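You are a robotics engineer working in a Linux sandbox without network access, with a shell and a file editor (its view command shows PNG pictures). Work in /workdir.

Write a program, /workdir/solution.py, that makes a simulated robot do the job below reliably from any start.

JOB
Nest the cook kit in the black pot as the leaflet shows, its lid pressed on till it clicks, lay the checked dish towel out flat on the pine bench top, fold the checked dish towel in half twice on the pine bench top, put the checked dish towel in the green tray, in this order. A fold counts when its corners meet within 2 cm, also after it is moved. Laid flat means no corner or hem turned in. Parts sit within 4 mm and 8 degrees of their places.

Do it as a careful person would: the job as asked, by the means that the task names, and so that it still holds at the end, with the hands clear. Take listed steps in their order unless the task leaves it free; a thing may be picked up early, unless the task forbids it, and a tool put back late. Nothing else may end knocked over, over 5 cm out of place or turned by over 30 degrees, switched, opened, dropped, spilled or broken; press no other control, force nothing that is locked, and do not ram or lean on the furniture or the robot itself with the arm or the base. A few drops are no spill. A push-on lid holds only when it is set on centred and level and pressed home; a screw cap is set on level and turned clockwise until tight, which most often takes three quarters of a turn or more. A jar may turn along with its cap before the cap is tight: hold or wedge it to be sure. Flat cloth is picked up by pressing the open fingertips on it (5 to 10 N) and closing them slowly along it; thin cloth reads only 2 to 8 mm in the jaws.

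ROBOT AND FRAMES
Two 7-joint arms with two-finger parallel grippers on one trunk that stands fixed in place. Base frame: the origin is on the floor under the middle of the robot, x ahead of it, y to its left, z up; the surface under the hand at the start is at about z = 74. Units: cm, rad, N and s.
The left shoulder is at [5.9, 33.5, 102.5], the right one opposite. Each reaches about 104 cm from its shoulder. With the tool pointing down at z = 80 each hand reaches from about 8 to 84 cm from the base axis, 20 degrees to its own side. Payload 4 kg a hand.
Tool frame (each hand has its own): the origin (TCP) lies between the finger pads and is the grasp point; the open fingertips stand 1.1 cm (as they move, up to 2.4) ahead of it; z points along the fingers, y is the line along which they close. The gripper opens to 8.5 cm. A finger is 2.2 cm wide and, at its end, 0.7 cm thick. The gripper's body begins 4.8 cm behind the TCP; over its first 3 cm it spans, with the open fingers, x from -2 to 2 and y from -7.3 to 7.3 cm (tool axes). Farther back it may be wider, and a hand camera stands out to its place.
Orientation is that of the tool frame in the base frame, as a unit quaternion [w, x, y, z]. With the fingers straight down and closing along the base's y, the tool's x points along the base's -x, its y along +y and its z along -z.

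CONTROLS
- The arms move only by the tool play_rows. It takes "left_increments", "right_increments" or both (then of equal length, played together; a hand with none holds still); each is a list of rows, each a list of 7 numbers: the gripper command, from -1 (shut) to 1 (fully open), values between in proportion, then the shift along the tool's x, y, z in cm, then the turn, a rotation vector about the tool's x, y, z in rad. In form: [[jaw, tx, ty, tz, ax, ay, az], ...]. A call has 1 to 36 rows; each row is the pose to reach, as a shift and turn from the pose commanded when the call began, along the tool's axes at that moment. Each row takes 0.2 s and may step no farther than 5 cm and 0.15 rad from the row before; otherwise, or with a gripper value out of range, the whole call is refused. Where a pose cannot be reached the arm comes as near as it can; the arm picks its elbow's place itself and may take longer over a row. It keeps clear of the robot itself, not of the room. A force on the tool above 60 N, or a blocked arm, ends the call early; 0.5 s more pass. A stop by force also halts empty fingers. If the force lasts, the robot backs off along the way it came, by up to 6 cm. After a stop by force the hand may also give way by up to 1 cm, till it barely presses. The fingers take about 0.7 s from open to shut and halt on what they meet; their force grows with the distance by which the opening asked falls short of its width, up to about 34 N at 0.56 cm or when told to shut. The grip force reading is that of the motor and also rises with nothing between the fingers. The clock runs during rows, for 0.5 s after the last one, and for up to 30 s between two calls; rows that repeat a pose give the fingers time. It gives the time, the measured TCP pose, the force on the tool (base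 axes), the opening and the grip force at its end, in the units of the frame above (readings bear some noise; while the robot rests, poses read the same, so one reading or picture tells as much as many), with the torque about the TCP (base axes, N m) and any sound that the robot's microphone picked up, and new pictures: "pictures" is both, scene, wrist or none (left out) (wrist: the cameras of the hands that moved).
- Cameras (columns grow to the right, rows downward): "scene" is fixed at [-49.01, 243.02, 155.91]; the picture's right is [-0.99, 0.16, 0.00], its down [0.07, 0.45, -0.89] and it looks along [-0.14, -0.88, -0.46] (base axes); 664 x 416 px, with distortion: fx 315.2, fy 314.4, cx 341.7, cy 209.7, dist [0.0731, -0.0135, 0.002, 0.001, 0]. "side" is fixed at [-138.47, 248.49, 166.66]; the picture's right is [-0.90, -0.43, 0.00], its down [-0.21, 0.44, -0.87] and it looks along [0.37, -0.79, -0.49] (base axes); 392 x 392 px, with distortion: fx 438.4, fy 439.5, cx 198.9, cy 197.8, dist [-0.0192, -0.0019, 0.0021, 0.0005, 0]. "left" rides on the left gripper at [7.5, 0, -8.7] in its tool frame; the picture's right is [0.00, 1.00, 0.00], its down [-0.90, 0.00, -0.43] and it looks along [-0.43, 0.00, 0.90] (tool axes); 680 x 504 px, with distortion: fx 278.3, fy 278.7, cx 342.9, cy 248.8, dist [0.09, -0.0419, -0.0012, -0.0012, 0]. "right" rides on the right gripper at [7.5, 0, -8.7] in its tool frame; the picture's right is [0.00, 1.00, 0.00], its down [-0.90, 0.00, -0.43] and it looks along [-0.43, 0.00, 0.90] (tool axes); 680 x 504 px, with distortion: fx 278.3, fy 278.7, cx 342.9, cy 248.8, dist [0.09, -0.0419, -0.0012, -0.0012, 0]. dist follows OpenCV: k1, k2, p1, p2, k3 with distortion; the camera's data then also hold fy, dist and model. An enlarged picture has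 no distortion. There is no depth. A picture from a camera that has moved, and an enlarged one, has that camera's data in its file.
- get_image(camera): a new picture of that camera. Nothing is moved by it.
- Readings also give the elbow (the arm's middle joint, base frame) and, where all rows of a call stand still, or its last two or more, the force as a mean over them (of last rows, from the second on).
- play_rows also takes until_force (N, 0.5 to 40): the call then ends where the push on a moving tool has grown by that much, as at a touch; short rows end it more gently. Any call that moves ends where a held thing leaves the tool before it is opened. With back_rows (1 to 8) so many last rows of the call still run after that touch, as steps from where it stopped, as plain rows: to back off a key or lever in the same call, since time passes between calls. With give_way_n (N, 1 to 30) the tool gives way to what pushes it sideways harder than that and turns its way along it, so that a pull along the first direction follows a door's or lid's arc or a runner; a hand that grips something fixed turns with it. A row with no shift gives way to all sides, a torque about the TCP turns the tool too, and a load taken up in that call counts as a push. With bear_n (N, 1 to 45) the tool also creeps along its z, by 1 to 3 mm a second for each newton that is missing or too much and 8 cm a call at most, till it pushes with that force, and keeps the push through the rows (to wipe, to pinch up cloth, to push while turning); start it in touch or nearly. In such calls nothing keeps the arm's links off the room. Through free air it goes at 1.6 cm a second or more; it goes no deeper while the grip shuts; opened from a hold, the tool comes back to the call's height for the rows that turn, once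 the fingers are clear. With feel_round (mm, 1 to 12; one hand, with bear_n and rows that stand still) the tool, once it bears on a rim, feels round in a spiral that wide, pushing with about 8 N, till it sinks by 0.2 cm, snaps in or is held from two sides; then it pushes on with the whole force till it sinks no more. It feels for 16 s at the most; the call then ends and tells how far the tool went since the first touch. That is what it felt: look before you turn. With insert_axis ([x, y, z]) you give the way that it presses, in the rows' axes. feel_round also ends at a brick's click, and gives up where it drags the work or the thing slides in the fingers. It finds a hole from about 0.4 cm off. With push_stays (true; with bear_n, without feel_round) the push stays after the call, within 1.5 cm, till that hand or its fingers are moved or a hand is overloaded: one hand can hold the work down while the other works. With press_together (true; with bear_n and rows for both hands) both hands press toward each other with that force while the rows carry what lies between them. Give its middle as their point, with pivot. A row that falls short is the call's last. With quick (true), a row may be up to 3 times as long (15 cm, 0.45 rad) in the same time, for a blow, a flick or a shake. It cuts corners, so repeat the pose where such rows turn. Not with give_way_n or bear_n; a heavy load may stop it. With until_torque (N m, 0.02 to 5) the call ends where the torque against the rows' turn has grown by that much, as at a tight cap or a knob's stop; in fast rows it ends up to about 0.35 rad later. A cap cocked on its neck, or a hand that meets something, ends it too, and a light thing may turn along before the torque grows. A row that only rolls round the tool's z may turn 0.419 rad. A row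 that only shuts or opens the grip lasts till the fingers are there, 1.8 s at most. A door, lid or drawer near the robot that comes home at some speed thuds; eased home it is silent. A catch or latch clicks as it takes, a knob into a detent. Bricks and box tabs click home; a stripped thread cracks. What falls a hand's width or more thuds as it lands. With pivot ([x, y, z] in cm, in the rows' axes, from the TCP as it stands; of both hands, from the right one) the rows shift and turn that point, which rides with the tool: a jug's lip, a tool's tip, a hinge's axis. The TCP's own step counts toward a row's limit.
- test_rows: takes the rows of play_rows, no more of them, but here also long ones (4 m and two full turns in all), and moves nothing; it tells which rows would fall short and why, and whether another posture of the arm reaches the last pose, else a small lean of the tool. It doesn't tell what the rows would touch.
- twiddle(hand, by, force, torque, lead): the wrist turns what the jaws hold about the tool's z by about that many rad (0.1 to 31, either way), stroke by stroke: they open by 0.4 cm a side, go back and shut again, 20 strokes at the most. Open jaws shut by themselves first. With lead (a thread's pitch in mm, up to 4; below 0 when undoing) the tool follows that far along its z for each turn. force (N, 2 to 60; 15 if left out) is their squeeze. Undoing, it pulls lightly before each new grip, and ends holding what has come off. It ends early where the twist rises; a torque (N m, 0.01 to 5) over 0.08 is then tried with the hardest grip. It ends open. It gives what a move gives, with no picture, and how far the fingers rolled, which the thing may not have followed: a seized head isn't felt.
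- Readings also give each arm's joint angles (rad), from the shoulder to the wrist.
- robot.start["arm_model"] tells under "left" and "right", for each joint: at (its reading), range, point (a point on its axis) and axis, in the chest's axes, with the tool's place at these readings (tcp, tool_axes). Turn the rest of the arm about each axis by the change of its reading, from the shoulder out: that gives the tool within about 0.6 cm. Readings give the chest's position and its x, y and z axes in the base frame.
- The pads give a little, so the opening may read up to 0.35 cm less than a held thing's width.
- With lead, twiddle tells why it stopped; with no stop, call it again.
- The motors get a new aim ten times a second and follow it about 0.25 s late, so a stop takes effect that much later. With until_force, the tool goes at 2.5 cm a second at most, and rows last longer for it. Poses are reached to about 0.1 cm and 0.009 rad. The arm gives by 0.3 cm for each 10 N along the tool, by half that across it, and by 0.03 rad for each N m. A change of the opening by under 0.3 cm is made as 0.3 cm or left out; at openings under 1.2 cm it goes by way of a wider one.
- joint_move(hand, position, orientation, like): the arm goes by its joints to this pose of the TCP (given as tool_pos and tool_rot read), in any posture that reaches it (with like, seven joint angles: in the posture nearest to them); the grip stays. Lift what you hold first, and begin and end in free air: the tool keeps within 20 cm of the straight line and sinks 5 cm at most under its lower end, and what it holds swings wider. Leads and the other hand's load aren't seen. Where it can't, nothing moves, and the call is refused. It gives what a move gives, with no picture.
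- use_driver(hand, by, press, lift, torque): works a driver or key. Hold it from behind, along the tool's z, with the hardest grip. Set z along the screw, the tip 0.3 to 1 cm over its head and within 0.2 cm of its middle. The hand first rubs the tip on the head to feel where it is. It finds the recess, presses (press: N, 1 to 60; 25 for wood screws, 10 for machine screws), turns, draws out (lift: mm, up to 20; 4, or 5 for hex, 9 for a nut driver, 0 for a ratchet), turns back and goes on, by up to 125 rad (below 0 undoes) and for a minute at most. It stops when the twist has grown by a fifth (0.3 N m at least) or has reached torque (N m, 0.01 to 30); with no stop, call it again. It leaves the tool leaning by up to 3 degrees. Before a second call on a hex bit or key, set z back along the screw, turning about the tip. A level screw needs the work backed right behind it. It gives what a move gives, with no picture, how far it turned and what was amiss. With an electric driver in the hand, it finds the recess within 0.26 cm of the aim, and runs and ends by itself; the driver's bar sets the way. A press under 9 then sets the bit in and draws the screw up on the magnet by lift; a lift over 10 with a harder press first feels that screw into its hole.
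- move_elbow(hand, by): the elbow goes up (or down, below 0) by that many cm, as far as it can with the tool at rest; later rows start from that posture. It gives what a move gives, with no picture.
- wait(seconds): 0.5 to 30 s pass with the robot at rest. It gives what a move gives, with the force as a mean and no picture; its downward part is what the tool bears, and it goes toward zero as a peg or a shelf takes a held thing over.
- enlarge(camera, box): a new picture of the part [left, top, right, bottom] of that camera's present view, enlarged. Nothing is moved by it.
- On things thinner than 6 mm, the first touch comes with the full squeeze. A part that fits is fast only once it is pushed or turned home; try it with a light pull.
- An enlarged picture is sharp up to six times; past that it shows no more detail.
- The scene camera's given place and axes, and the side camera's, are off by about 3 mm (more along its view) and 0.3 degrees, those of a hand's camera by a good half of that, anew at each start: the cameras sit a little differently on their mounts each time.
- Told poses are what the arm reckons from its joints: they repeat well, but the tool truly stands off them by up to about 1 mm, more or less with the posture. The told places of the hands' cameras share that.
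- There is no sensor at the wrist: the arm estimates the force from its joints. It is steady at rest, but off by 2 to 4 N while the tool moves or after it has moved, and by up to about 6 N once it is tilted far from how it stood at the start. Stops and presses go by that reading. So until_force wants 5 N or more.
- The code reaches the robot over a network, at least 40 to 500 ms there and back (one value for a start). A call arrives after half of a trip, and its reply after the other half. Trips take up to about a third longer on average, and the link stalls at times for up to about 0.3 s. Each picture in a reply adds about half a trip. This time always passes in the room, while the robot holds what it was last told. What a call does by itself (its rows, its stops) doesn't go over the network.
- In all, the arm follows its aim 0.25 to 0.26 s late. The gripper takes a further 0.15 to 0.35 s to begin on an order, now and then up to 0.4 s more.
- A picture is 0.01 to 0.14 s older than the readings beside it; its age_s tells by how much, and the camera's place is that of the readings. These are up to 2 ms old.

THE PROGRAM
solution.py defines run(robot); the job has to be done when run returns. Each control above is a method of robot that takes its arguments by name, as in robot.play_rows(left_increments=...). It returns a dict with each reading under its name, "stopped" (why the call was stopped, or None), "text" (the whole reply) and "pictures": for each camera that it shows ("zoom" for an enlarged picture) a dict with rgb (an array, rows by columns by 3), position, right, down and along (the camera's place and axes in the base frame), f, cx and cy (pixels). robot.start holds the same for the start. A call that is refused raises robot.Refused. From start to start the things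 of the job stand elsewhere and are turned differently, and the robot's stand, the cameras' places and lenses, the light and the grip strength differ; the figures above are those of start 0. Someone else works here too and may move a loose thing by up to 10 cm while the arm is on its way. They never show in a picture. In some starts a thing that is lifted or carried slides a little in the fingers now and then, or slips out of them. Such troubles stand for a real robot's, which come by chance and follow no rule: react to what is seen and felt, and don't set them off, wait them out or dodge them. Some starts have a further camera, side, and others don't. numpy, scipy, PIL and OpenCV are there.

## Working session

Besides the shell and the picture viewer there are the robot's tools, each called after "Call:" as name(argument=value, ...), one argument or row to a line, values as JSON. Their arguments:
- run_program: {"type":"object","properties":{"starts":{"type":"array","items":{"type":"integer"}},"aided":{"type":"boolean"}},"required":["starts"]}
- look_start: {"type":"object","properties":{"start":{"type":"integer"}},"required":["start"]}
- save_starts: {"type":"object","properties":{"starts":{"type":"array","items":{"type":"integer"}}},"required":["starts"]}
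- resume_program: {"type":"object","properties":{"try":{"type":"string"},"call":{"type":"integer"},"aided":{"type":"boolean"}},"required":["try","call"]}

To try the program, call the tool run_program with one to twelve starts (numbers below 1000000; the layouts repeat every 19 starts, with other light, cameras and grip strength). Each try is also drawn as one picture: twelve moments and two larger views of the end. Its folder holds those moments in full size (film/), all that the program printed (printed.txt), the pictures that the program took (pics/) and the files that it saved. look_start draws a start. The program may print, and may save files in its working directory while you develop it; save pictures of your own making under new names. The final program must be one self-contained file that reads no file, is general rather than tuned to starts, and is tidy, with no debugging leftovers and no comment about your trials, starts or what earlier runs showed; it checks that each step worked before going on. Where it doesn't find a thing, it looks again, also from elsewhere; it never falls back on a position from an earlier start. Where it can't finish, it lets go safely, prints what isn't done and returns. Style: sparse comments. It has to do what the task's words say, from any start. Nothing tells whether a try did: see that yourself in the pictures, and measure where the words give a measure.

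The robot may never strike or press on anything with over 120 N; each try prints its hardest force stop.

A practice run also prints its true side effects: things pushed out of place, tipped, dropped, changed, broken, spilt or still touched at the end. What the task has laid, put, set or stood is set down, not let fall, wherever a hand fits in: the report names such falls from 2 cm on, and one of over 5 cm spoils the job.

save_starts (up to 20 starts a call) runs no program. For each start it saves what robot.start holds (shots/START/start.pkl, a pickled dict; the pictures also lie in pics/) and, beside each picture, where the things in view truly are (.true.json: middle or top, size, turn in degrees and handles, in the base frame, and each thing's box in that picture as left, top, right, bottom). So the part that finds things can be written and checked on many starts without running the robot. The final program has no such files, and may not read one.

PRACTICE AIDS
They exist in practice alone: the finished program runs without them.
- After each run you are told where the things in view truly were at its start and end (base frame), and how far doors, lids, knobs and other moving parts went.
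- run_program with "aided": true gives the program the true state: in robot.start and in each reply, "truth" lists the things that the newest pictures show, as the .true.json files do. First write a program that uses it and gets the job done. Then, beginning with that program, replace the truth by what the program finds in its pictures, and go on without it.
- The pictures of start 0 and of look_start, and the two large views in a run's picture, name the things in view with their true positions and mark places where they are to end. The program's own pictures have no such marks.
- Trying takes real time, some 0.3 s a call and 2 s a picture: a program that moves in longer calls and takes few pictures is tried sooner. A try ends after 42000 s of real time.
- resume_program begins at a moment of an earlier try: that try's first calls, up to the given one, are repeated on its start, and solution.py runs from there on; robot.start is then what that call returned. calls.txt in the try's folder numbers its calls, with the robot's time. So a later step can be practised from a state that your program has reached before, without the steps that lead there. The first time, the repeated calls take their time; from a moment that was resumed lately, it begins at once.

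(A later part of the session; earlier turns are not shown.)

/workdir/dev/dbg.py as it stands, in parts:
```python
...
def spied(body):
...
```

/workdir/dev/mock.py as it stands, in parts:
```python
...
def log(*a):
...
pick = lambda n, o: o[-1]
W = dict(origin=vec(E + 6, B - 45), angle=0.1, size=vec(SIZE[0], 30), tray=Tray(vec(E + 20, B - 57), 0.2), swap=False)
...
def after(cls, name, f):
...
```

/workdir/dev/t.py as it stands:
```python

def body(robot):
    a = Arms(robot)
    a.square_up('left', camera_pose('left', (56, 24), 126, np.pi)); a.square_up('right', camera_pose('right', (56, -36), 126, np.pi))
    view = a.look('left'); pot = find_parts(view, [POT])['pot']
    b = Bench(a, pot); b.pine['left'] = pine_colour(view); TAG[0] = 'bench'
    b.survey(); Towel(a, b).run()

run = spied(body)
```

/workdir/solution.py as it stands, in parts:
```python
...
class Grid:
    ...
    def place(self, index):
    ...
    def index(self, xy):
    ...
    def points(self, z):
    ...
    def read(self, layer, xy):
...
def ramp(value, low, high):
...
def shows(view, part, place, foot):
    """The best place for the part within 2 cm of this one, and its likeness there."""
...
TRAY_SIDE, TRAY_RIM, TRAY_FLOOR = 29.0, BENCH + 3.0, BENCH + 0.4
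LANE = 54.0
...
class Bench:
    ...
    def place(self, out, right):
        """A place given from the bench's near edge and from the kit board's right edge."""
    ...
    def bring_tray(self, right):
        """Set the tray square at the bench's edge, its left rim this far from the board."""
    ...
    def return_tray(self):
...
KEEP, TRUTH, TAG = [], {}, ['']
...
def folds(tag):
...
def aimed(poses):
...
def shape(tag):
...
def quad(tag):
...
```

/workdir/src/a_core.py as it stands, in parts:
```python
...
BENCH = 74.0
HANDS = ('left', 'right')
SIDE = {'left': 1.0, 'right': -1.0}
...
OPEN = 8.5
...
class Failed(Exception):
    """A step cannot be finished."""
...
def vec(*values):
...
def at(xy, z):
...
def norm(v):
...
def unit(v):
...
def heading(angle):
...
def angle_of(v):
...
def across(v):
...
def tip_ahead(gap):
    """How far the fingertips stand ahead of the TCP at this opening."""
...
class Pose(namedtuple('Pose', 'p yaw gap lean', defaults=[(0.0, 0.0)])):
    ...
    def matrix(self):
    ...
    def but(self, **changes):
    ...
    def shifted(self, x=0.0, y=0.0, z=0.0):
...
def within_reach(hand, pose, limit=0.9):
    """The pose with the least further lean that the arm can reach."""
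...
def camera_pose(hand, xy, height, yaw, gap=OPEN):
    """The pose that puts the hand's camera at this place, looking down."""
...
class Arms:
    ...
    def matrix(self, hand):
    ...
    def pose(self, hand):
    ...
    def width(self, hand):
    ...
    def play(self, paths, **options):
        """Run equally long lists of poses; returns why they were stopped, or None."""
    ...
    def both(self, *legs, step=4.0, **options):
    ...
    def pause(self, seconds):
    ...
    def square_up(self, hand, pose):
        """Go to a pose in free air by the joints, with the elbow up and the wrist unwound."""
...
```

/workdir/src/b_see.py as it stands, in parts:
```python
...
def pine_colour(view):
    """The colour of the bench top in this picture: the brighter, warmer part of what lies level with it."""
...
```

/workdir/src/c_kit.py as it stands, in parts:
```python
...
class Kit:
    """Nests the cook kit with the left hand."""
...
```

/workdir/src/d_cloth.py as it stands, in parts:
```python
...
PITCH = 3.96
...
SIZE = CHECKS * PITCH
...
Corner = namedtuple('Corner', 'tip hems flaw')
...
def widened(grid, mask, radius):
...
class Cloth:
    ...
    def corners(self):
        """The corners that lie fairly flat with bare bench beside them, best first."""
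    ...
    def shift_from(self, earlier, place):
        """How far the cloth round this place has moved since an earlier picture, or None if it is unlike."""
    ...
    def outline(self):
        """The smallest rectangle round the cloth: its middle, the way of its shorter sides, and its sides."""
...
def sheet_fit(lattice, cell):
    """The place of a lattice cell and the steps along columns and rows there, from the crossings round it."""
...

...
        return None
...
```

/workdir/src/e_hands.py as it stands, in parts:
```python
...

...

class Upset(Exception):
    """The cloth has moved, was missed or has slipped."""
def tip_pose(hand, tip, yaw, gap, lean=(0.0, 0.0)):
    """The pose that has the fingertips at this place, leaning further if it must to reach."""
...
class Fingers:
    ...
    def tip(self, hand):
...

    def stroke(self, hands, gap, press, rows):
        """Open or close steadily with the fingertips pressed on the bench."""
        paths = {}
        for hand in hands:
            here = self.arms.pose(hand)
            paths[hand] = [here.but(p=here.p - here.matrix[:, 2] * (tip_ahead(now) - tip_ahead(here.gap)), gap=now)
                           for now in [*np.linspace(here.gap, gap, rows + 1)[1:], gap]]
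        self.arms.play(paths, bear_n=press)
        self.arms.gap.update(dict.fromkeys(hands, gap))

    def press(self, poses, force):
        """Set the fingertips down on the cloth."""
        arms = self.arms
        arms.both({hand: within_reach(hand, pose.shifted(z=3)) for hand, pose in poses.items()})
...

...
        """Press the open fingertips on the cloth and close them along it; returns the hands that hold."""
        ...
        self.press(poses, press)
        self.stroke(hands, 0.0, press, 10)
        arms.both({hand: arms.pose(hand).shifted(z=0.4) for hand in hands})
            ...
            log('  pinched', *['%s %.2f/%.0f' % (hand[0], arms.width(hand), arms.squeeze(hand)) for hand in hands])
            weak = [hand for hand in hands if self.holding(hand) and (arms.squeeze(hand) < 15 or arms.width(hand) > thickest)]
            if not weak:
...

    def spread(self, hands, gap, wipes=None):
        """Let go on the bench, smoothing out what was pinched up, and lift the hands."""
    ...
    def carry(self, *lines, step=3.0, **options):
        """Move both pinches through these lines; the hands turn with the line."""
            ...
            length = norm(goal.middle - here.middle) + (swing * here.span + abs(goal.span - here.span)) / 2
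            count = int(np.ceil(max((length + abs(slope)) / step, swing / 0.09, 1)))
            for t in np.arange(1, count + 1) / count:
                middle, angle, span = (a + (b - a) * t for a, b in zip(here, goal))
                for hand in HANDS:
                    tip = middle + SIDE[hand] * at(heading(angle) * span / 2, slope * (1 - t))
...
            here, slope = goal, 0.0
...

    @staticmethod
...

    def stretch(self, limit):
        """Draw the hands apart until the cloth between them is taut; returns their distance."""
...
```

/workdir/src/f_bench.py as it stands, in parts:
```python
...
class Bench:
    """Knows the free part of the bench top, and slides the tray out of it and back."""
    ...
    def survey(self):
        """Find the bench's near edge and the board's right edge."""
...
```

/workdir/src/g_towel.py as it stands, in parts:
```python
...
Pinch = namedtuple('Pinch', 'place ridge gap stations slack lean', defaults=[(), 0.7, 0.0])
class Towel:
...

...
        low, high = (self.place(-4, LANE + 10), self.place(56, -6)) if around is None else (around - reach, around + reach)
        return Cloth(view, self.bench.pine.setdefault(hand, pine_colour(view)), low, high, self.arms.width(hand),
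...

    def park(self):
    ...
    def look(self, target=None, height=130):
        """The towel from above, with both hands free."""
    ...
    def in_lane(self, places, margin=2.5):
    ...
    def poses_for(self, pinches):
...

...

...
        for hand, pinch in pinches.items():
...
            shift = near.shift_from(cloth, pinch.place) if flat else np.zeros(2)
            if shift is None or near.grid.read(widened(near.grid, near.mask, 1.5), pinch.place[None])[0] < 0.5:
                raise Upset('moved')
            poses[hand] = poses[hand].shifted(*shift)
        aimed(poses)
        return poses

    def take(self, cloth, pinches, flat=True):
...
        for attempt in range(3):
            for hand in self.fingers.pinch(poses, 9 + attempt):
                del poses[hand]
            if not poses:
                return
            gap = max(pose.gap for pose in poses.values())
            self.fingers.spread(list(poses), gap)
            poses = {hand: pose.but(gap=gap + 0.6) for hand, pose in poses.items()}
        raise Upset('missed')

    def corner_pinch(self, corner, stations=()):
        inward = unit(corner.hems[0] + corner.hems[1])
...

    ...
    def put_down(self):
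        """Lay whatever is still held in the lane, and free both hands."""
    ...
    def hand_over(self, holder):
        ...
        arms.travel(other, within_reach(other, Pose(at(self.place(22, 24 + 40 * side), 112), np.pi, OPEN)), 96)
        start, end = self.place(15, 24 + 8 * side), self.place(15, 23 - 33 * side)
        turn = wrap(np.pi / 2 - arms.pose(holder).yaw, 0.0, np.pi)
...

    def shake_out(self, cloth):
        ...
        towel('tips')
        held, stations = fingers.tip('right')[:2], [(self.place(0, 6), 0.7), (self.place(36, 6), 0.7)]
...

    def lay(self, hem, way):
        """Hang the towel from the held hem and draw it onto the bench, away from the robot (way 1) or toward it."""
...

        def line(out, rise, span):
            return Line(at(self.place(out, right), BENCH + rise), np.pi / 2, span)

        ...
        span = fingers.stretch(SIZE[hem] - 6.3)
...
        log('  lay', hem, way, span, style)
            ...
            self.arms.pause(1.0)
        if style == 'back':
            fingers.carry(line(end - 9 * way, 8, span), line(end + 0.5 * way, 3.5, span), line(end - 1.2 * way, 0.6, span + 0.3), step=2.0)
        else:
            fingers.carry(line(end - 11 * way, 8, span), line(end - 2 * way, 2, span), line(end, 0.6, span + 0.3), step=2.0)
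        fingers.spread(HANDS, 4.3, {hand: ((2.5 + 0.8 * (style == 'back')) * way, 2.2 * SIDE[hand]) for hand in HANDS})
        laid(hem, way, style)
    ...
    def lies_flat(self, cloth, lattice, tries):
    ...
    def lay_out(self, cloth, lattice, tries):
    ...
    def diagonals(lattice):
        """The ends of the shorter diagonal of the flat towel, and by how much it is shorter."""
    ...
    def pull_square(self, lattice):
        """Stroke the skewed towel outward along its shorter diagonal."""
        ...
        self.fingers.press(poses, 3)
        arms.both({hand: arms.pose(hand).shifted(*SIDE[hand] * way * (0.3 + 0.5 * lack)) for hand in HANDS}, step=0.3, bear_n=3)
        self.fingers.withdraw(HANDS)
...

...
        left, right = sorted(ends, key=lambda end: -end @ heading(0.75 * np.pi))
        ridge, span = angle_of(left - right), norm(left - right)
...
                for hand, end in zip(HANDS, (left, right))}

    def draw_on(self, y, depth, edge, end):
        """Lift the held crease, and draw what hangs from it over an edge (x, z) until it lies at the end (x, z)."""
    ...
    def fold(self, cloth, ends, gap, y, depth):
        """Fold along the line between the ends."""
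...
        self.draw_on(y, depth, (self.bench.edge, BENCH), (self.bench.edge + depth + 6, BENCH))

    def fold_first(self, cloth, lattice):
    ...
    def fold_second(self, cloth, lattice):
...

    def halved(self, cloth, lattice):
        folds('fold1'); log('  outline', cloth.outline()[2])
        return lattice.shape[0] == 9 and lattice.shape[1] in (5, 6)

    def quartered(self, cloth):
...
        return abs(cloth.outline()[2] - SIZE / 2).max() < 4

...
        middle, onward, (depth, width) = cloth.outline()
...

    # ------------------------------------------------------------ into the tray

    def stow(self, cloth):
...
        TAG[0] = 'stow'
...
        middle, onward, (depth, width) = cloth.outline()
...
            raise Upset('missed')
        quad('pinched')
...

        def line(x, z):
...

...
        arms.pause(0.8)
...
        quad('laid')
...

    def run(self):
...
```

```bash
cd /workdir && cat > dev/sub.py <<'E'
def sub(f, a, b):
    s = open(f).read(); assert s.count(a) == 1, (f, a, s.count(a)); open(f, 'w').write(s.replace(a, b))
def between(f, a, b, new):
    s = open(f).read(); assert s.count(a) == 1, (f, a, s.count(a)); i = s.index(a); j = s.index(b, i) if b else len(s); open(f, 'w').write(s[:i] + new + s[j:])
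E
grep -n "def reachable" src/a_core.py; python3 - <<'E'
exec(open('/workdir/dev/sub.py').read())
H, G = 'src/e_hands.py', 'src/g_towel.py'
between(H, "    @staticmethod\n    def splay", "    def stretch", '''    @staticmethod
    def splay(hand, angle, span, z=BENCH):
        """The lean that keeps two arms apart when their pinches are close, or raised one behind the other."""
        close = heading(angle) * 0.2 * ramp(span, 24, 19)
        behind = vec(0, 0.25) * np.cos(angle) ** 2 * ramp(z - BENCH, 5, 16)
        return -SIDE[hand] * (close + behind)

''')
sub(H, "self.splay(hand, angle, span)))", "self.splay(hand, angle, span, tip[2])))")
sub(H, "def pinch(self, poses, press, anchor):", "def pinch(self, poses, press, thickest=0.62):")
sub(H, "self.stroke(hands, 0.0, press, 10, anchor)", "self.stroke(hands, 0.0, press, 10)")
sub(H, "arms.width(hand) > 0.62)]", "arms.width(hand) > thickest)]")
between(H, "    def stroke(", "    def press(", '''    def stroke(self, hands, gap, press, rows):
        """Open or close steadily with the fingertips pressed on the bench."""
        paths = {}
        for hand in hands:
            here = self.arms.pose(hand)
            paths[hand] = [here.but(p=here.p - here.matrix[:, 2] * (tip_ahead(now) - tip_ahead(here.gap)), gap=now)
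                           for now in [*np.linspace(here.gap, gap, rows + 1)[1:], gap]]
        self.arms.play(paths, bear_n=press)
        self.arms.gap.update(dict.fromkeys(hands, gap))

''')
between(G, "    def take(self", "    def corner_pinch", '''    def approach(self, poses):
        """Bring the open hands over their poses."""
        high = {hand: pose.shifted(z=16) for hand, pose in poses.items()}
        if len(poses) == 2:
            angle = angle_of(poses['left'].p - poses['right'].p)
            high = {hand: pose.but(lean=pose.lean + self.fingers.splay(hand, angle, 30, pose.p[2])) for hand, pose in high.items()}
        self.arms.both({hand: within_reach(hand, pose) for hand, pose in high.items()},
                       {hand: within_reach(hand, pose.shifted(z=8)) for hand, pose in poses.items()})

    def aim(self, cloth, pinches, flat=True):
        """Go over the pinches and correct them from there; raises Upset if the cloth has moved meanwhile."""
        poses = self.poses_for(pinches)
        self.approach(poses)
        for hand, pinch in pinches.items():
            near = self.cloth(hand, self.arms.look(hand), pinch.place)
            shift = near.shift_from(cloth, pinch.place) if flat else np.zeros(2)
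            if shift is None or near.grid.read(widened(near.grid, near.mask, 1.5), pinch.place[None])[0] < 0.5:
                raise Upset('moved')
            poses[hand] = poses[hand].shifted(*shift)
        aimed(poses)
        return poses

    def take(self, cloth, pinches, flat=True):
        """Pinch the cloth as it was seen."""
        poses = self.aim(cloth, pinches, flat)
        for attempt in range(3):
            for hand in self.fingers.pinch(poses, 9 + attempt):
                del poses[hand]
            if not poses:
                return
            gap = max(pose.gap for pose in poses.values())
            self.fingers.spread(list(poses), gap)
            poses = {hand: pose.but(gap=gap + 0.6) for hand, pose in poses.items()}
        raise Upset('missed')

''')
sub(G, "self.place(15, 23 - 39 * side)", "self.place(15, 23 - 33 * side)")
between(G, "        held, stations = fingers.tip('right')", "    def lay(self", '''        held, stations = fingers.tip('right')[:2], [(self.place(0, 6), 0.7), (self.place(36, 6), 0.7)]
        corner = upper_corner(cloth.lattice(), cloth.corners())
        if corner is None or corner.tip[0] < held[0] + 10 or not self.in_lane(corner.tip):
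            raise Upset('no free corner')
        log('  tips', corner.flaw)
        self.take(cloth, {'left': self.corner_pinch(corner, stations)})
        self.lay(np.argmax(np.array(corner.hems) @ (held - corner.tip)), 1)

''')
sub(G, "style = pick('style', ['plain', 'toe', 'back'])", "style = pick('style', ['plain', 'back'])")
between(G, "        toe = 0.3 * (style == 'toe')", "        fingers.spread(HANDS, 4.3", '''        if style == 'back':
            fingers.carry(line(end - 9 * way, 8, span), line(end + 0.5 * way, 3.5, span), line(end - 1.2 * way, 0.6, span + 0.3), step=2.0)
        else:
            fingers.carry(line(end - 11 * way, 8, span), line(end - 2 * way, 2, span), line(end, 0.6, span + 0.3), step=2.0)
''')
sub(G, "def line(out, rise, span, toe=0.0):\n            return Line(at(self.place(out, right), BENCH + rise), np.pi / 2, span, toe * way)", "def line(out, rise, span):\n            return Line(at(self.place(out, right), BENCH + rise), np.pi / 2, span)")
sub(H, """# Two pinches on a level line: its middle, its direction from the right hand to the left, its length,
# and how far the hands turn outward on the way to it.
Line = namedtuple('Line', 'middle angle span toe', defaults=[0.0])""", """# Two pinches on a level line: its middle, its direction from the right hand to the left, and its length.
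Line = namedtuple('Line', 'middle angle span')""")
sub(H, "(swing + abs(goal.toe - here.toe)) / 0.09", "swing / 0.09")
sub(H, "middle, angle, span, toe = (a", "middle, angle, span = (a")
sub(H, """                    yaw = angle + turns[hand] + SIDE[hand] * toe
                    paths[hand].append(tip_pose(hand, tip, yaw, self.arms.gap[hand], self.splay(hand, angle, span, tip[2])))""", """                    lean = self.splay(hand, angle, span, tip[2])
                    paths[hand].append(tip_pose(hand, tip, angle + turns[hand], self.arms.gap[hand], lean))""")
sub(G, "        arms.both({hand: within_reach(hand, pose.shifted(z=16)) for hand, pose in poses.items()})\n        self.fingers.press(poses, 3)", "        self.approach(poses)\n        self.fingers.press(poses, 3)")
sub(G, "(0.8 + 0.45 * lack)", "(0.3 + 0.5 * lack)")
between(G, "    def take_crease", "    def draw_on", '''    def line_pinches(self, ends, gap):
        """Pinches at the two ends of a line, both ridges along it."""
        left, right = sorted(ends, key=lambda end: -end @ heading(0.75 * np.pi))
        ridge, span = angle_of(left - right), norm(left - right)
        return {hand: Pinch(end, ridge, gap, None, 0.15, float(self.fingers.splay(hand, 0.0, span)[0]))
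                for hand, end in zip(HANDS, (left, right))}

''')
sub(G, "self.take_crease(cloth, ends, gap)\n        self.draw_on(y", "self.take(cloth, self.line_pinches(ends, gap))\n        self.draw_on(y")
sub(G, "pick('gap2', [5.0, 6.0])", "6.5")
between(G, "    def halved(self", None, '''    def halved(self, cloth, lattice):
        folds('fold1'); log('  outline', cloth.outline()[2])
        return lattice.shape[0] == 9 and lattice.shape[1] in (5, 6)

    def quartered(self, cloth):
        quad('quartered'); log('  outline', cloth.outline()[2])
        return abs(cloth.outline()[2] - SIZE / 2).max() < 4

    def inspect(self, cloth):
        middle, onward, (depth, width) = cloth.outline()
        stack = middle - onward * (depth / 2 - 2) + across(onward) * (width / 2 - 2)
        TAG[0] = 'stack'
        self.bench.look('right', stack, 96)
        self.arms.look('right', (170, 30, 510, 282))

    # ------------------------------------------------------------ into the tray

    def stow(self, cloth):
        """Pinch up all the layers between both hands and draw them over the tray's rim."""
        TAG[0] = 'stow'
        arms, fingers, tray = self.arms, self.fingers, self.bench.tray
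        middle, onward, (depth, width) = cloth.outline()
        gap, inset, force = pick('stow', [(6.6, 5.9, 10), (6.5, 3.6, 9)])
        ridge = middle + onward * (depth / 2 - inset)
        poses = self.aim(cloth, self.line_pinches([ridge + side * across(onward) * (width / 2 - 2.6) for side in (1, -1)], gap))
        if len(fingers.pinch(poses, force, OPEN)) < 2:
            raise Upset('missed')
        quad('pinched')
        here, rim, high = fingers.line(), tray.centre[0] - TRAY_SIDE / 2, TRAY_RIM + depth - inset
        end = tray.centre[0] + 10 - inset

        def line(x, z):
            return Line(vec(x, tray.centre[1], z), np.pi / 2, here.span)

        fingers.carry(here._replace(middle=at(here.middle[:2] - 6 * onward, high)), line(rim + 12, high), line(rim - 2, high), step=2.5)
        arms.pause(0.8)
        fingers.carry(line(rim - 2, high - 2), line(end - 7, TRAY_RIM + 5), line(end + 1, TRAY_FLOOR + 4), line(end, TRAY_FLOOR + 0.8), step=1.5)
        quad('laid')
        fingers.spread(HANDS, gap + 1.2)

    def run(self):
        self.park()
        self.bench.bring_tray(LANE)
        tries, pulls = 0, 0
        for _ in range(40):
            TAG[0] = 'state'
            cloth = self.look() if self.layers == 1 else self.look(self.place(18, 22), 118)
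            lattice = cloth.lattice()
            log('  sees', lattice.shape[:2], np.isfinite(lattice[..., 0]).sum())
            try:
                if self.layers == 4 and self.quartered(cloth):
                    self.inspect(cloth)
                    self.bench.bring_tray(self.bench.board - cloth.points[:, 1].min() + 3.5)
                    TAG[0] = 'before'
                    self.stow(self.look(cloth.outline()[0], 112))
                    TAG[0] = 'stowed'
                    view = self.bench.look('right', self.bench.tray.centre, 112) if not self.park() else None
                    quad('stowed')
                    self.inspect(self.cloth('right', view, self.bench.tray.centre, 15))
                    self.bench.return_tray()
                    self.look(self.bench.tray.centre, 112); quad('final')
                    return
                elif self.layers == 2 and self.halved(cloth, lattice):
                    self.fold_second(cloth, lattice)
                elif self.lies_flat(cloth, lattice, tries):
                    shape('flat'); log('  lack', self.diagonals(lattice)[1])
                    if pulls < 2 and self.diagonals(lattice)[1] > 0.7:
                        pulls += 1
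                        self.pull_square(lattice)
                    else:
                        self.fold_first(cloth, lattice)
                else:
                    self.layers, pulls = 1, 0
                    tries += 1
                    if tries > 7: break
                    self.lay_out(cloth, lattice, tries - 1)
            except Upset as upset:
                log('UPSET', upset)
                self.put_down()
        raise Failed('the towel is not folded')
''')
sub(G, "def cloth(self, hand, view, around=None):", "def cloth(self, hand, view, around=None, reach=9):")
sub(G, "(around - 9, around + 9)", "(around - reach, around + reach)")
open('src/d_cloth.py', 'a').write('''

def upper_corner(lattice, found):
    """The farthest corner of the layer that lies on top, or None if too little of that shows."""
    if np.isfinite(lattice[..., 0]).sum() < 8 or min(lattice.shape[:2]) < 2:
        return None
    place, *steps = sheet_fit(lattice, np.unravel_index(np.nanargmax(lattice[..., 0]), lattice.shape[:2]))
    hems = tuple(-np.sign(step[0]) * unit(step) for step in steps)
    spare = Corner(place - PITCH / 2 * (hems[0] + hems[1]), hems, 0.25)
    return next((corner for corner in found if norm(corner.tip - spare.tip) < 5), spare)
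''')
E
sh mk.sh dev/t.py && python3 -m pyflakes solution.py 2>&1 | head; python3 -c "exec(open('/workdir/solution.py').read())"; cat mk.sh; ls dev/mock.py
```

```text
103:def reachable(hand, pose):
python3.13: No module named pyflakes
cd /workdir; cat src/*.py dev/dbg.py ${1:-dev/t.py} > solution.py; python3 -c "import ast;ast.parse(open('solution.py').read())"
dev/mock.py
```

```bash
cd /workdir && cat src/c_kit.py dev/t_kit.py
```

```text
# ---------------------------------------------------------------- the cook kit

BOARD = BENCH + 0.9

# A mark is a ring (height, outer and inner radius) whose tint must pass from `low` to `high`.
Mark = namedtuple('Mark', 'z outer inner tint low high')
# A grip: depth of the fingertips under the top, then the openings to enter, to hold and as held.
Grip = namedtuple('Grip', 'depth entry hold width')
Part = namedtuple('Part', 'name height radius rim_z rim_radius bright seat grip marks')

POT = Part('pot', 7.8, 5.0, 7.8, 5.0, False, 0.0, None,
           [Mark(7.8, 4.9, 4.2, LIGHT, -0.6, -1.0), Mark(7.8, 4.9, 4.2, BLUE, -0.02, 0.08)])
RING = Part('windscreen ring', 5.6, 4.65, 5.6, 4.57, True, 0.3, Grip(1.65, 5.4, 6.9, 6.4),
            [Mark(5.6, 4.7, 4.45, LIGHT, -1.15, -0.8), Mark(5.6, 3.8, -1, BLUE, 0.16, 0.08),
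             Mark(5.6, 3.8, -1, BLUE, -0.25, -0.12), Mark(5.6, 3.8, -1, RED, 0.2, 0.1)])
DISH = Part('brass dish', 2.0, 3.85, 2.0, 3.8, False, 0.3, Grip(0.45, 4.6, 6.1, 5.7),
            [Mark(2.0, 3.3, -1, BLUE, 0.02, -0.15), Mark(2.0, 3.3, -1, RED, 0.3, 0.2)])
STOVE = Part('can stove', 4.5, 2.9, 4.5, 2.35, False, 0.5, Grip(0.55, 5.8, 4.4, 4.75),
             [Mark(4.5, 2.0, -1, RED, 0.1, 0.0), Mark(4.5, 2.0, -1, BLUE, 0.0, 0.08),
              Mark(3.9, 2.85, 2.55, LIGHT, -0.35, -0.6), Mark(3.9, 2.85, 2.55, BLUE, 0.06, 0.16),
              Mark(3.9, 2.85, 2.55, RED, -0.12, -0.03)])
COVER = Part('flame cover', 3.6, 3.25, 2.0, 3.2, False, 3.0, Grip(1.3, 3.0, 0.0, 1.37),
             [Mark(2.0, 2.9, 1.5, RED, 0.1, 0.2), Mark(2.0, 2.9, 1.5, BLUE, 0.15, 0.05)])
MEASURE = Part('fuel measure', 1.6, 1.4, 1.6, 1.4, False, 5.2, Grip(1.0, 4.2, 2.4, 2.77),
               [Mark(1.6, 1.1, -1, LIGHT, -0.5, -0.1), Mark(1.6, 1.1, -1, RED, 0.12, 0.02),
                Mark(1.6, 1.1, -1, BLUE, -0.02, 0.08), Mark(1.6, 2.6, 2.0, BLUE, 0.2, 0.1)])
LID = Part('lid', 2.8, 5.2, 0.9, 5.2, False, 7.1, Grip(1.5, 4.0, 0.0, 2.15),
           [Mark(2.8, 0.8, -1, RED, 0.3, 0.55), Mark(0.9, 4.6, 2.5, BLUE, 0.0, 0.1)])
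NESTING = (RING, DISH, STOVE, COVER, MEASURE, LID)


def likeness(view, pine, grid, part, foot):
    """For each cell, how well the picture shows this part standing there at height `foot`."""
    points = grid.points(foot + part.rim_z)
    colours, seen = view.sample(points)
    score = np.maximum(circle_evidence(grid, colours, seen, part.rim_radius), 0)
    for mark in part.marks:
        layer = tints(view.sample(grid.points(foot + mark.z))[0], pine)[..., mark.tint]
        score *= ramp(grid.ring_mean(layer, mark.outer, mark.inner), mark.low, mark.high)
    return score


def shows(view, part, place, foot):
    """The best place for the part within 2 cm of this one, and its likeness there."""
    grid = Grid(place - 9, place + 9, 0.1)
    return grid.peak(likeness(view, pine_colour(view), grid, part, foot) * (grid.distance(place) < 2))


def find_parts(view, parts, known=()):
    """Where the picture shows these parts, by name; `known` holds (place, radius) of other things."""
    grid = Grid((20, -14), (82, 58), 0.14)
    pine = pine_colour(view)
    scores = {part.name: likeness(view, pine, grid, part, BOARD) for part in parts}
    taken, found, left = list(known), {}, list(parts)
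    while left:
        for part in left:
            for place, radius in taken:
                scores[part.name][grid.distance(place) < radius + part.radius - 1.0] = 0
        part = max(left, key=lambda p: scores[p.name].max())
        place, score = grid.peak(scores[part.name])
        if score < 0.3:
            break
        found[part.name] = place
        taken = [(place, part.radius)]
        left.remove(part)
    return found


def hand_outline(gap):
    """Points on the outside of the fingers, body and camera, in the tool's axes."""
    tip = tip_ahead(gap)
    rings = [(1.1, gap / 2 + 0.7, tip), (1.1, gap / 2 + 1.4, tip - 1.2), (1.5, gap / 2 + 3.1, tip - 4.2), (2.0, 7.3, -4.8)]
    fingers = [(x * i, y * j, z) for x, y, z in rings for i in (-1, 1) for j in (-1, -0.7, 0.7, 1)]
    camera = [(x, y, -6.0) for x in (4.0, 7.0, 10.0) for y in (-2.5, 0.0, 2.5)]
    return np.array(fingers + camera)


def clearance(pose, obstacles):
    """Least distance from the hand to upright cylinders given as (place, radius, top)."""
    points = pose.p + hand_outline(pose.gap) @ pose.matrix.T
    room = 9.0
    for place, radius, top in obstacles:
        beside = np.linalg.norm(points[:, :2] - place, axis=1) - radius
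        room = min(room, np.maximum(beside, points[:, 2] - top).min())
    return room


def swung(pose, yaw):
    """The pose turned about the vertical, lean and all."""
    turn = yaw - pose.yaw
    return pose.but(yaw=yaw, lean=np.cos(turn) * np.asarray(pose.lean) + np.sin(turn) * across(pose.lean))


class Kit:
    """Nests the cook kit with the left hand."""

    hand = 'left'
    CLEAR = 91.0
    CARRY = BOARD + POT.height + 1.3
    VIEW = 20.0
    LOOKOUTS = [((56, 24), 126, 0.0), ((52, 12), 120, -0.4), ((64, 34), 122, 0.3), ((44, 18), 120, 1.2),
                ((50, 36), 120, -1.4), ((60, 4), 124, 0.0)]

    def __init__(self, arms):
        self.arms = arms
        self.places = {}
        self.dish_offset = np.zeros(2)

    @property
    def pot(self):
        return self.places[POT.name]

    def survey(self, wanted, loose):
        """Look over the bench from one place after another until the wanted part is found."""
        for xy, height, turn in self.LOOKOUTS:
            self.arms.travel(self.hand, camera_pose(self.hand, xy, height, np.pi + turn), self.CLEAR + 5)
            found = find_parts(self.arms.look(self.hand), [POT, *loose])
            self.places.update(found)
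            if wanted.name in found:
                return True
        return False

    def view_from_above(self, part, place, foot, yaw, gap=OPEN):
        camera = place - heading(yaw) * 0.3 * part.radius
        self.arms.travel(self.hand, camera_pose(self.hand, camera, foot + part.rim_z + self.VIEW, yaw, gap), self.CLEAR)
        return self.arms.look(self.hand)

    @staticmethod
    def rim(view, part, place, foot, reach=0.5, spread=0.0):
        z = foot + part.rim_z
        return fit_circle(view, place, z, part.rim_radius, reach, spread, part.bright and view.origin[2] > z + 16)

    def calibrate(self):
        """Find the camera's mounting error from two opposite views of the pot."""
        for _ in range(4):
            fits = []
            for turn in (-np.pi / 2, np.pi / 2):
                view = self.view_from_above(POT, self.pot, BOARD, easy_yaw(self.hand, self.pot) + turn)
                fits.append(self.rim(view, POT, self.pot, BOARD, 0.9, 0.16))
            if min(fit.support for fit in fits) > 0.5 and norm(fits[0].centre - fits[1].centre) < 1.6:
                middle = (fits[0].centre + fits[1].centre) / 2
                rise = self.VIEW * (POT.radius / np.mean([fit.radius for fit in fits]) - 1)
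                self.arms.mount[self.hand] += self.arms.matrix(self.hand).T @ at(middle - fits[1].centre, rise)
                self.places[POT.name] = middle
                return
            self.survey(POT, NESTING)
        raise Failed('the pot is not found')

    def grip_pose(self, part, place, foot, loose):
        """The grip that keeps farthest from the other parts and leaves the camera a free view."""
        obstacles = [(self.places[other.name], other.radius, BOARD + other.height) for other in (POT, *loose)
                     if other is not part and other.name in self.places and norm(self.places[other.name] - place) > 1]
        z = foot + part.height - part.grip.depth + tip_ahead(part.grip.width)

        def merit(pose):
            sight = [place - heading(pose.yaw) * step for step in (3, 5, 7)]
            hidden = any(norm(point - spot) < radius + 1 and top > foot + part.rim_z + 2
                         for point in sight for spot, radius, top in obstacles)
            strain = max(twist(self.hand, xy, pose.yaw) for xy in (place, self.pot))
            crosswise = abs(np.dot(pose.lean, across(heading(pose.yaw))))
            return min(clearance(pose, obstacles), 1.5) - 0.5 * hidden - 0.1 * strain - 9 * (strain > 2.3) - 30 * crosswise

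        yaws = easy_yaw(self.hand, place) + np.arange(-22, 23) * 0.1
        return max((within_reach(self.hand, Pose(at(place, z), yaw, part.grip.entry)) for yaw in yaws), key=merit)

    def locate(self, part, loose):
        """Place and foot height of a loose part, measured from straight above."""
        for _ in range(4):
            if part.name in self.places:
                place = self.places[part.name]
                yaw = self.grip_pose(part, place, BOARD, loose).yaw
                view = self.view_from_above(part, place, BOARD, yaw, part.grip.entry)
                place, score = shows(view, part, place, BOARD)
                fit, foot = max(((self.rim(view, part, place, foot), foot) for foot in (BOARD, BENCH)),
                                key=lambda pair: pair[0].support + 0.1 * (pair[1] == BOARD))
                log('locate', part.name, fit.centre - T(part), fit.support, foot, score)
                if fit.support > 0.42 and score > 0.1:
                    self.places[part.name] = fit.centre
                    return fit.centre, foot
            self.places.pop(part.name, None)
            if not self.survey(part, loose):
                break
        return None

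    def holds(self, part, drop):
        """Whether the part sits in the fingers as gripped, its foot `drop` under the TCP."""
        if part.grip.hold < part.grip.entry:
            log('  width', self.arms.width(self.hand), self.arms.squeeze(self.hand))
            return abs(self.arms.width(self.hand) - part.grip.width) < 0.3
        tcp = self.arms.pose(self.hand).p
        fit = self.rim(self.arms.look(self.hand), part, tcp[:2], tcp[2] - drop, 0.7)
        log('  holds', fit.centre - tcp[:2], fit.support, 'true', T(part) - tcp[:2], TZ(part) - tcp[2] + drop)
        return fit.support > 0.35 and norm(fit.centre - tcp[:2]) < 0.7

    def let_go(self, part):
        inside = part.grip.hold > part.grip.entry
        self.arms.jaws([self.hand], [self.arms.width(self.hand) + (-1.0 if inside else 0.7)] * 2)
        here = self.arms.pose(self.hand)
        self.arms.move(self.hand, here.shifted(z=2), here.but(p=at(here.p, self.CLEAR)), step=2.5)

    def lower(self, pose, reserve=0.6):
        """Go down until something is touched; returns how far above the pose the hand stands."""
        self.arms.move(self.hand, pose.shifted(z=-reserve), step=0.5, until_force=5)
        return self.arms.pose(self.hand).p[2] - pose.p[2]

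    def take(self, part, place, foot, loose):
        """Grip the part and lift it; returns the grip's pose, or None."""
        arms, hand = self.arms, self.hand
        grip = self.grip_pose(part, place, foot, loose)
        hover = grip.shifted(z=part.grip.depth + 1.2)
        arms.travel(hand, grip.but(p=at(place, max(hover.p[2], 87.5))), self.CLEAR)
        arms.move(hand, hover, step=1.0, until_force=8)
        fit = self.rim(arms.look(hand), part, place, foot, 0.7)
        log('  hover', fit.centre - place, fit.support, 'true', T(part) - place, 'yaw', grip.yaw, grip.lean)
        if fit.support < 0.35 or norm(fit.centre - place) > 0.7 or self.lower(grip, 0.0) > 0.3:
            arms.move(hand, grip.but(p=at(place, self.CLEAR)))
            return None
        arms.jaws([hand], [part.grip.hold] * 2)
        grip = grip.but(gap=part.grip.hold)
        arms.move(hand, grip.shifted(z=1.0), step=0.5)
        arms.move(hand, grip.shifted(z=self.CARRY - foot), step=2.5)
        return grip

    def set_back(self, part, grip):
        """Return a badly held part to where it was taken, and let go."""
        self.arms.travel(self.hand, grip.shifted(z=4.0), self.arms.pose(self.hand).p[2], step=2.5)
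        self.lower(grip)
        self.let_go(part)

    def tilt_in(self, over, drop):
        """Dip one side of the ring into the pot first, so that the pot's rim guides it."""
        way = -heading(over.yaw)

        def dipped(shift, height, tilt):
            foot = at(self.pot + way * shift, BOARD + POT.height + height)
            return over.but(p=foot + drop * at(-way * np.sin(tilt), np.cos(tilt)), lean=np.add(over.lean, way * tilt))

        self.arms.move(self.hand, dipped(0.35, 1.3, 0.16))
        return self.arms.move(self.hand, dipped(0.35, 0.15, 0.16), dipped(-0.2, 0.15, 0.16), dipped(-0.15, -0.1, 0.08),
                              dipped(-0.1, -0.7, 0.0), dipped(0.0, -1.5, 0.0), step=0.3, until_force=7)

    def centre_dish(self, seated):
        """Push the dish to the middle with the stove that hangs in it."""
        way = -unit(self.dish_offset)
        yaw = wrap(angle_of(way), easy_yaw(self.hand, self.pot), np.pi)
        low = swung(seated, yaw).shifted(z=0.7)
        self.arms.move(self.hand, low.shifted(z=self.CARRY - BOARD - 1.2))
        self.lower(low, 0.0)
        self.arms.move(self.hand, low.shifted(*way * 0.8), low, step=0.2)
        return swung(seated, yaw)

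    def press_lid(self, seated):
        """Press the lid home, trying a little to each side if it will not click."""
        for shift in [(0, 0), *(0.17 * heading(angle) for angle in np.arange(6) * np.pi / 3)]:
            aim = seated.shifted(*shift)
            self.arms.move(self.hand, aim.shifted(z=1.3), step=1.0)
            self.arms.sounds.clear()
            high = self.lower(aim)
            log('  lid', high, T(LID) - T(POT), TZ(LID))
            for force in (22, 34, 45) if high < 0.45 else ():
                self.arms.jaws([self.hand], [seated.gap] * 10, bear_n=force)
                if any('snap' in sound or 'click' in sound for sound in self.arms.sounds):
                    return True
            self.arms.move(self.hand, self.arms.pose(self.hand).shifted(z=1.5), step=0.5)
        return False

    def put_in(self, part, grip, drop):
        """Carry the held part to the pot and seat it; False if it has to be taken anew."""
        arms, hand = self.arms, self.hand
        over = grip.but(p=at(self.pot, self.CARRY + drop))
        if not self.holds(part, drop) or arms.move(hand, over.shifted(*4.5 * heading(over.yaw)), step=2.5):
            return False
        fit = self.rim(arms.look(hand), POT, self.pot, BOARD, 0.7)
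        log('  pot', fit.centre - self.pot, fit.support, 'true', T(POT) - self.pot)
        if fit.support < 0.33:
            self.places.pop(POT.name)
            return False
        if arms.move(hand, over, step=1.5) or not self.holds(part, drop):
            return False
        arms.settle(hand, over)
        seated = over.shifted(z=BOARD + part.seat - self.CARRY)
        if part is LID:
            return self.press_lid(seated)
        if part is RING and self.tilt_in(over, drop):
            arms.move(hand, over)
            return False
        if part is STOVE and norm(self.dish_offset) > 0.2:
            seated = self.centre_dish(seated)
        high = self.lower(seated)
        log('  lowered', high)
        if part is DISH:
            arms.move(hand, arms.pose(hand).shifted(z=0.25))
        elif high > 0.7:
            arms.move(hand, over)
            return False
        return True

    def offset_in_pot(self, view, part):
        foot = BOARD + part.seat
        if part is LID or part in (COVER, MEASURE) and shows(view, part, self.pot, foot)[1] < 0.3:
            return None
        fit = self.rim(view, part, self.pot, foot, min(4.9 - part.radius, 1.6))
        if part in (DISH, STOVE):
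            dish = fit_circle(view, self.pot, BOARD + 1.3, 3.7, 0.8, 0.3)
            self.dish_offset = (dish.centre - self.pot) * (dish.support > 0.55)
            fit = dish if part is DISH else fit
        log('  inspect', 'pot', self.pot - T(POT), 'part', fit.centre - self.pot, fit.support, 'true', T(part) - T(POT), TZ(part) - foot, 'dish', self.dish_offset, T(DISH) - T(POT))
        return fit.centre - self.pot if fit.support > (0.55 if part is DISH else 0.45) else None

    def inspect(self, part, loose):
        """Measure the pot from above; returns the part's offset in it, or None if it is not seen there."""
        for _ in range(3):
            if POT.name in self.places:
                view = self.view_from_above(POT, self.pot, BOARD, easy_yaw(self.hand, self.pot))
                if part is LID and shows(view, LID, self.pot, BOARD + LID.seat)[1] > 0.3:
                    return np.zeros(2)
                pot = self.rim(view, POT, self.pot, BOARD, 0.8)
                if pot.support > 0.45:
                    self.places[POT.name] = pot.centre
                    return self.offset_in_pot(view, part)
            self.survey(POT, loose)
        raise Failed('the pot is not found')

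    def nest(self, part, loose):
        source = self.locate(part, loose)
        for _ in range(7):
            if source is None:
                break
            TAG[0] = part.name
            grip = self.take(part, *source, loose)
            placed = grip is not None and self.put_in(part, grip, grip.p[2] - source[1])
            if placed:
                self.let_go(part)
            elif grip is not None:
                self.set_back(part, grip)
            offset = self.inspect(part, loose) if grip is not None else None
            if offset is None or part is LID and not placed:
                source = self.locate(part, loose)
            elif part is DISH or norm(offset) < 0.27 and (part is not STOVE or norm(self.dish_offset) < 0.27):
                return
            else:
                source = self.pot + offset, BOARD + part.seat
        raise Failed(f'the {part.name} is not nested')

    def run(self):
        if not self.survey(POT, NESTING):
            raise Failed('the pot is not found')
        self.calibrate()
        for index, part in enumerate(NESTING):
            self.nest(part, NESTING[index:])

def body(robot):
    a = Arms(robot)
    for h, xy in (('left', (56, 24)), ('right', (56, -36))):
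        a.square_up(h, camera_pose(h, xy, 126, np.pi))
    TAG[0] = 'bench'; a.look('right'); TAG[0] = 'overview'; a.look('left'); TAG[0] = ''
    k = Kit(a); k.run(); log('mount', a.mount['left'])
    print('ok')

run = spied(body)
```

```bash
cd /workdir && cat > dev/t.py <<'E'

def body(robot):
    a = Arms(robot)
    a.square_up('left', camera_pose('left', (56, 24), 126, np.pi)); a.square_up('right', camera_pose('right', (56, -36), 126, np.pi))
    pine = pine_colour(a.look('left'))
    k = Kit(a)
    try:
        k.run(); log('RESULT kit ok')
    except Failed as e:
        log('RESULT kit FAILED', e)
    b = Bench(a, k.pot); b.pine['left'] = pine; TAG[0] = 'bench'
    b.survey(); Towel(a, b).run()

run = spied(body)
E
sh mk.sh dev/t.py; cat dev/mock.py | head -70
```

```text
"""Kinematic stand-in for the robot: mock.py E B"""
import sys, glob, pickle
exec(''.join(open(f).read() for f in sorted(glob.glob('/workdir/src/*.py'))))
E, B = float(sys.argv[1]), float(sys.argv[2]); TAG = ['']; TRUTH = {}
def log(*a):
    if len(sys.argv) > 3: print(*[np.round(v, 2) if isinstance(v, (float, np.ndarray)) else v for v in a])
closeups = towel = folds = laid = aimed = lambda *a: None
pick = lambda n, o: o[-1]
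W = dict(origin=vec(E + 6, B - 45), angle=0.1, size=vec(SIZE[0], 30), tray=Tray(vec(E + 20, B - 57), 0.2), swap=False)
def render(p, M):
    ax = np.array([M @ vec(0, 1, 0), M @ unit(vec(-0.9, 0, -0.43)), M @ unit(vec(-0.43, 0, 0.9))]); o = p + M @ vec(7.5, 0, -8.7)
    v, u = np.mgrid[:504, :680]; d = np.dstack([(u - 340) / 278, (v - 250) / 278, np.ones(u.shape)]) @ ax
    P = lambda z: (o + d * ((z - o[2]) / np.minimum(d[..., 2:], -1e-3)))[..., :2]
    q = P(74); im = np.zeros((504, 680, 3)) + (70, 60, 50); im[q[..., 0] > E] = (215, 175, 125)
    im[(q[..., 1] > B) & (q[..., 0] > E + 4) & (q[..., 0] < E + 37)] = (130, 100, 80)
    t = W['tray']; r = P(77) - t.centre; im[(abs(r @ heading(t.turn)) < 14.5) & (abs(r @ across(heading(t.turn))) < 14.5)] = (75, 120, 55)
    r = P(74.3) - W['origin']; a, b = r @ heading(W['angle']), r @ across(heading(W['angle']))
    m = (a > 0) & (b > 0) & (a < W['size'][0]) & (b < W['size'][1]); im[m] = (215, 200, 185)
    if W['swap']: a, b = b, a
    im[m & (abs(a % PITCH - PITCH / 2) < 0.58)] = (110, 135, 165); im[m & (abs(b % PITCH - PITCH / 2) < 0.58)] = (55, 85, 140)
    return dict(rgb=cv2.GaussianBlur(im, (0, 0), 0.8), position=o, right=ax[0], down=ax[1], along=ax[2], f=278., cx=340., cy=250.)
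class Robot:
    def __init__(s):
        s.p = {h: vec(50, 20 * SIDE[h], 101) for h in HANDS}; s.M = {h: DOWN for h in HANDS}; s.g = {h: 8.5 for h in HANDS}; s.t = 0; s.start = s.reply(); s.worst = {}
    def reply(s, **k):
        r = dict(stopped=None, text='', **k)
        for h in HANDS:
            x, y, z, w = Rotation.from_matrix(s.M[h]).as_quat()
            r.update({h + '_tool_pos': s.p[h].copy(), h + '_tool_rot': [w, x, y, z], h + '_finger_gap': max(s.g[h], 0.3), h + '_grip_force': 30, h + '_force': [0, 0, 0]})
        return r
    def play_rows(s, **k):
        rows = {h: np.array(k[h + '_increments']) for h in HANDS if h + '_increments' in k}; p0, M0 = dict(s.p), dict(s.M)
        n = len(next(iter(rows.values()))); assert 1 <= n <= 36; s.t += 0.2 * n + 0.7
        for i in range(n):
            for h, r in rows.items():
                p, M = p0[h] + M0[h] @ r[i, 1:4], M0[h] @ Rotation.from_rotvec(r[i, 4:]).as_matrix()
                assert norm(p - s.p[h]) <= 5 and Rotation.from_matrix(s.M[h].T @ M).magnitude() <= 0.15, (TAG, norm(p - s.p[h]), Rotation.from_matrix(s.M[h].T @ M).magnitude())
                s.p[h], s.M[h], s.g[h] = p, M, (r[i, 0] + 1) * 4.25
                d = norm(p - M[:, 2] * 31 - SHOULDER[h]); tw = twist(h, p, np.arctan2(-M[0, 1], M[1, 1]))
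                w = s.worst.setdefault((TAG[0], h[0]), [99, 0, 0, 0, 99]); w[:4] = min(w[0], d), max(w[1], d), max(w[2], tw), max(w[3], np.arccos(min(1, -M[2, 2])))
            w[4] = min(w[4], *[norm(s.p['left'] - s.M['left'][:, 2] * a - s.p['right'] + s.M['right'][:, 2] * a) for a in (8, 20, 31)])
        return s.reply()
    def get_image(s, camera): return s.reply(pictures={camera: render(s.p[camera], s.M[camera])})
    def wait(s, seconds): return s.reply()
def after(cls, name, f):
    g = getattr(cls, name)
    def h(self, *a, **k): r = g(self, *a, **k); f(self, *a); return r
    setattr(cls, name, h)
after(Towel, 'lay', lambda s, *a: W.update(origin=vec(E + 3, B - 49), angle=0.0, size=SIZE, swap=False))
def drawn(s, y, depth, edge, end):
    first = TAG[0] == 'fold1'; size = vec(SIZE[1] / 2, SIZE[0]) if first else SIZE / 2
    W.update(origin=vec(end[0] + 1 - size[0], y - size[1] / 2), size=size, swap=first)
after(Towel, 'draw_on', drawn)
g0 = Bench.rim_grip
def rg(tray, gap):
    if gap == 0: W['tray'] = tray
    return g0(tray, gap)
Bench.rim_grip = staticmethod(rg)
if __name__ == '__main__':
    r = Robot(); a = Arms(r); b = Bench(a, vec(E + 30.3, B + 6.8))
    try:
        b.survey(); Towel(a, b).run(); print('done', r.t)
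    finally:
        for k, w in r.worst.items(): print(k, 'dist %.1f..%.1f twist %.2f lean %.2f apart %.1f' % tuple(w))
```

```bash
cd /workdir && sed -i 's/^closeups = towel = folds/quad = shape = closeups = towel = folds/' dev/mock.py && python3 - <<'E'
s = open('/workdir/dev/mock.py').read()
s = s.replace("g0 = Bench.rim_grip", "after(Towel, 'stow', lambda s, *a: W.update(origin=W['tray'].centre - SIZE / 4))\ng0 = Bench.rim_grip")
open('/workdir/dev/mock.py', 'w').write(s)
E
for a in "22 2" "32 17"; do timeout 250 python3 dev/mock.py $a 2>&1 | tail -22; done
```

```text
('', 'r') dist 34.7..65.7 twist 2.71 lean 0.00 apart 33.1
('', 'l') dist 46.4..54.2 twist 2.71 lean 0.00 apart 30.8
('state', 'l') dist 46.4..72.6 twist 2.09 lean 0.77 apart 21.9
('state', 'r') dist 25.7..66.5 twist 1.94 lean 0.25 apart 22.4
('fold1', 'r') dist 25.8..63.8 twist 1.57 lean 0.25 apart 28.6
('fold1', 'l') dist 46.3..63.8 twist 1.57 lean 0.25 apart 38.1
('fold2', 'l') dist 37.2..59.6 twist 1.15 lean 0.34 apart 99.0
('fold2', 'r') dist 25.4..54.8 twist 2.31 lean 0.34 apart 20.7
('stack', 'r') dist 40.1..50.2 twist 0.94 lean 0.00 apart 28.2
Traceback (most recent call last):
  File "/workdir/dev/mock.py", line 63, in <module>
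    b.survey(); Towel(a, b).run(); print('done', r.t)
                ~~~~~~~~~~~~~~~^^
  File "<string>", line 1579, in run
  File "<string>", line 1541, in inspect
  File "<string>", line 299, in look
AttributeError: 'Robot' object has no attribute 'enlarge'
('', 'r') dist 42.2..69.6 twist 2.69 lean 0.02 apart 23.1
('', 'l') dist 51.6..54.5 twist 2.73 lean 0.00 apart 23.3
('state', 'l') dist 51.6..72.6 twist 1.65 lean 0.63 apart 21.9
('state', 'r') dist 35.3..72.5 twist 2.23 lean 0.25 apart 23.2
('fold1', 'r') dist 31.9..70.2 twist 1.73 lean 0.25 apart 28.6
('fold1', 'l') dist 44.8..66.4 twist 1.57 lean 0.25 apart 38.1
('fold2', 'l') dist 37.5..59.5 twist 1.05 lean 0.34 apart 99.0
('fold2', 'r') dist 31.2..64.7 twist 2.24 lean 0.34 apart 20.8
('stack', 'r') dist 50.4..61.9 twist 0.86 lean 0.00 apart 35.7
Traceback (most recent call last):
  File "/workdir/dev/mock.py", line 63, in <module>
    b.survey(); Towel(a, b).run(); print('done', r.t)
                ~~~~~~~~~~~~~~~^^
  File "<string>", line 1579, in run
  File "<string>", line 1541, in inspect
  File "<string>", line 299, in look
AttributeError: 'Robot' object has no attribute 'enlarge'
```

```bash
cd /workdir && sed -i 's/^    def wait(s, seconds)/    def enlarge(s, camera, box): return s.reply(pictures={"zoom": render(s.p[camera], s.M[camera])})\n    def wait(s, seconds)/' dev/mock.py && for a in "22 2" "32 17"; do timeout 250 python3 dev/mock.py $a 2>&1 | tail -8; done
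```

```text
('stack', 'r') dist 27.7..65.7 twist 0.94 lean 0.00 apart 28.2
('before', 'l') dist 46.4..46.4 twist 0.33 lean 0.00 apart 62.7
('before', 'r') dist 49.1..55.5 twist 0.60 lean 0.00 apart 32.6
('stow', 'l') dist 46.5..72.5 twist 0.78 lean 0.22 apart 99.0
('stow', 'r') dist 33.5..48.4 twist 1.95 lean 0.20 apart 19.7
('stowed', 'l') dist 46.4..72.2 twist 0.54 lean 0.31 apart 20.7
('stowed', 'r') dist 45.5..49.6 twist 1.19 lean 0.20 apart 61.2
('stack', 'l') dist 46.4..46.4 twist 0.33 lean 0.00 apart 76.7
('stack', 'r') dist 37.0..65.7 twist 0.86 lean 0.00 apart 35.7
('before', 'l') dist 51.6..51.6 twist 0.79 lean 0.00 apart 71.1
('before', 'r') dist 58.1..61.8 twist 0.60 lean 0.00 apart 41.2
('stow', 'l') dist 51.4..72.5 twist 0.99 lean 0.25 apart 99.0
('stow', 'r') dist 36.2..57.9 twist 1.99 lean 0.20 apart 19.9
('stowed', 'l') dist 51.6..72.2 twist 0.79 lean 0.32 apart 21.1
('stowed', 'r') dist 52.2..55.6 twist 1.38 lean 0.20 apart 69.8
('stack', 'l') dist 51.6..51.6 twist 0.79 lean 0.00 apart 76.8
```

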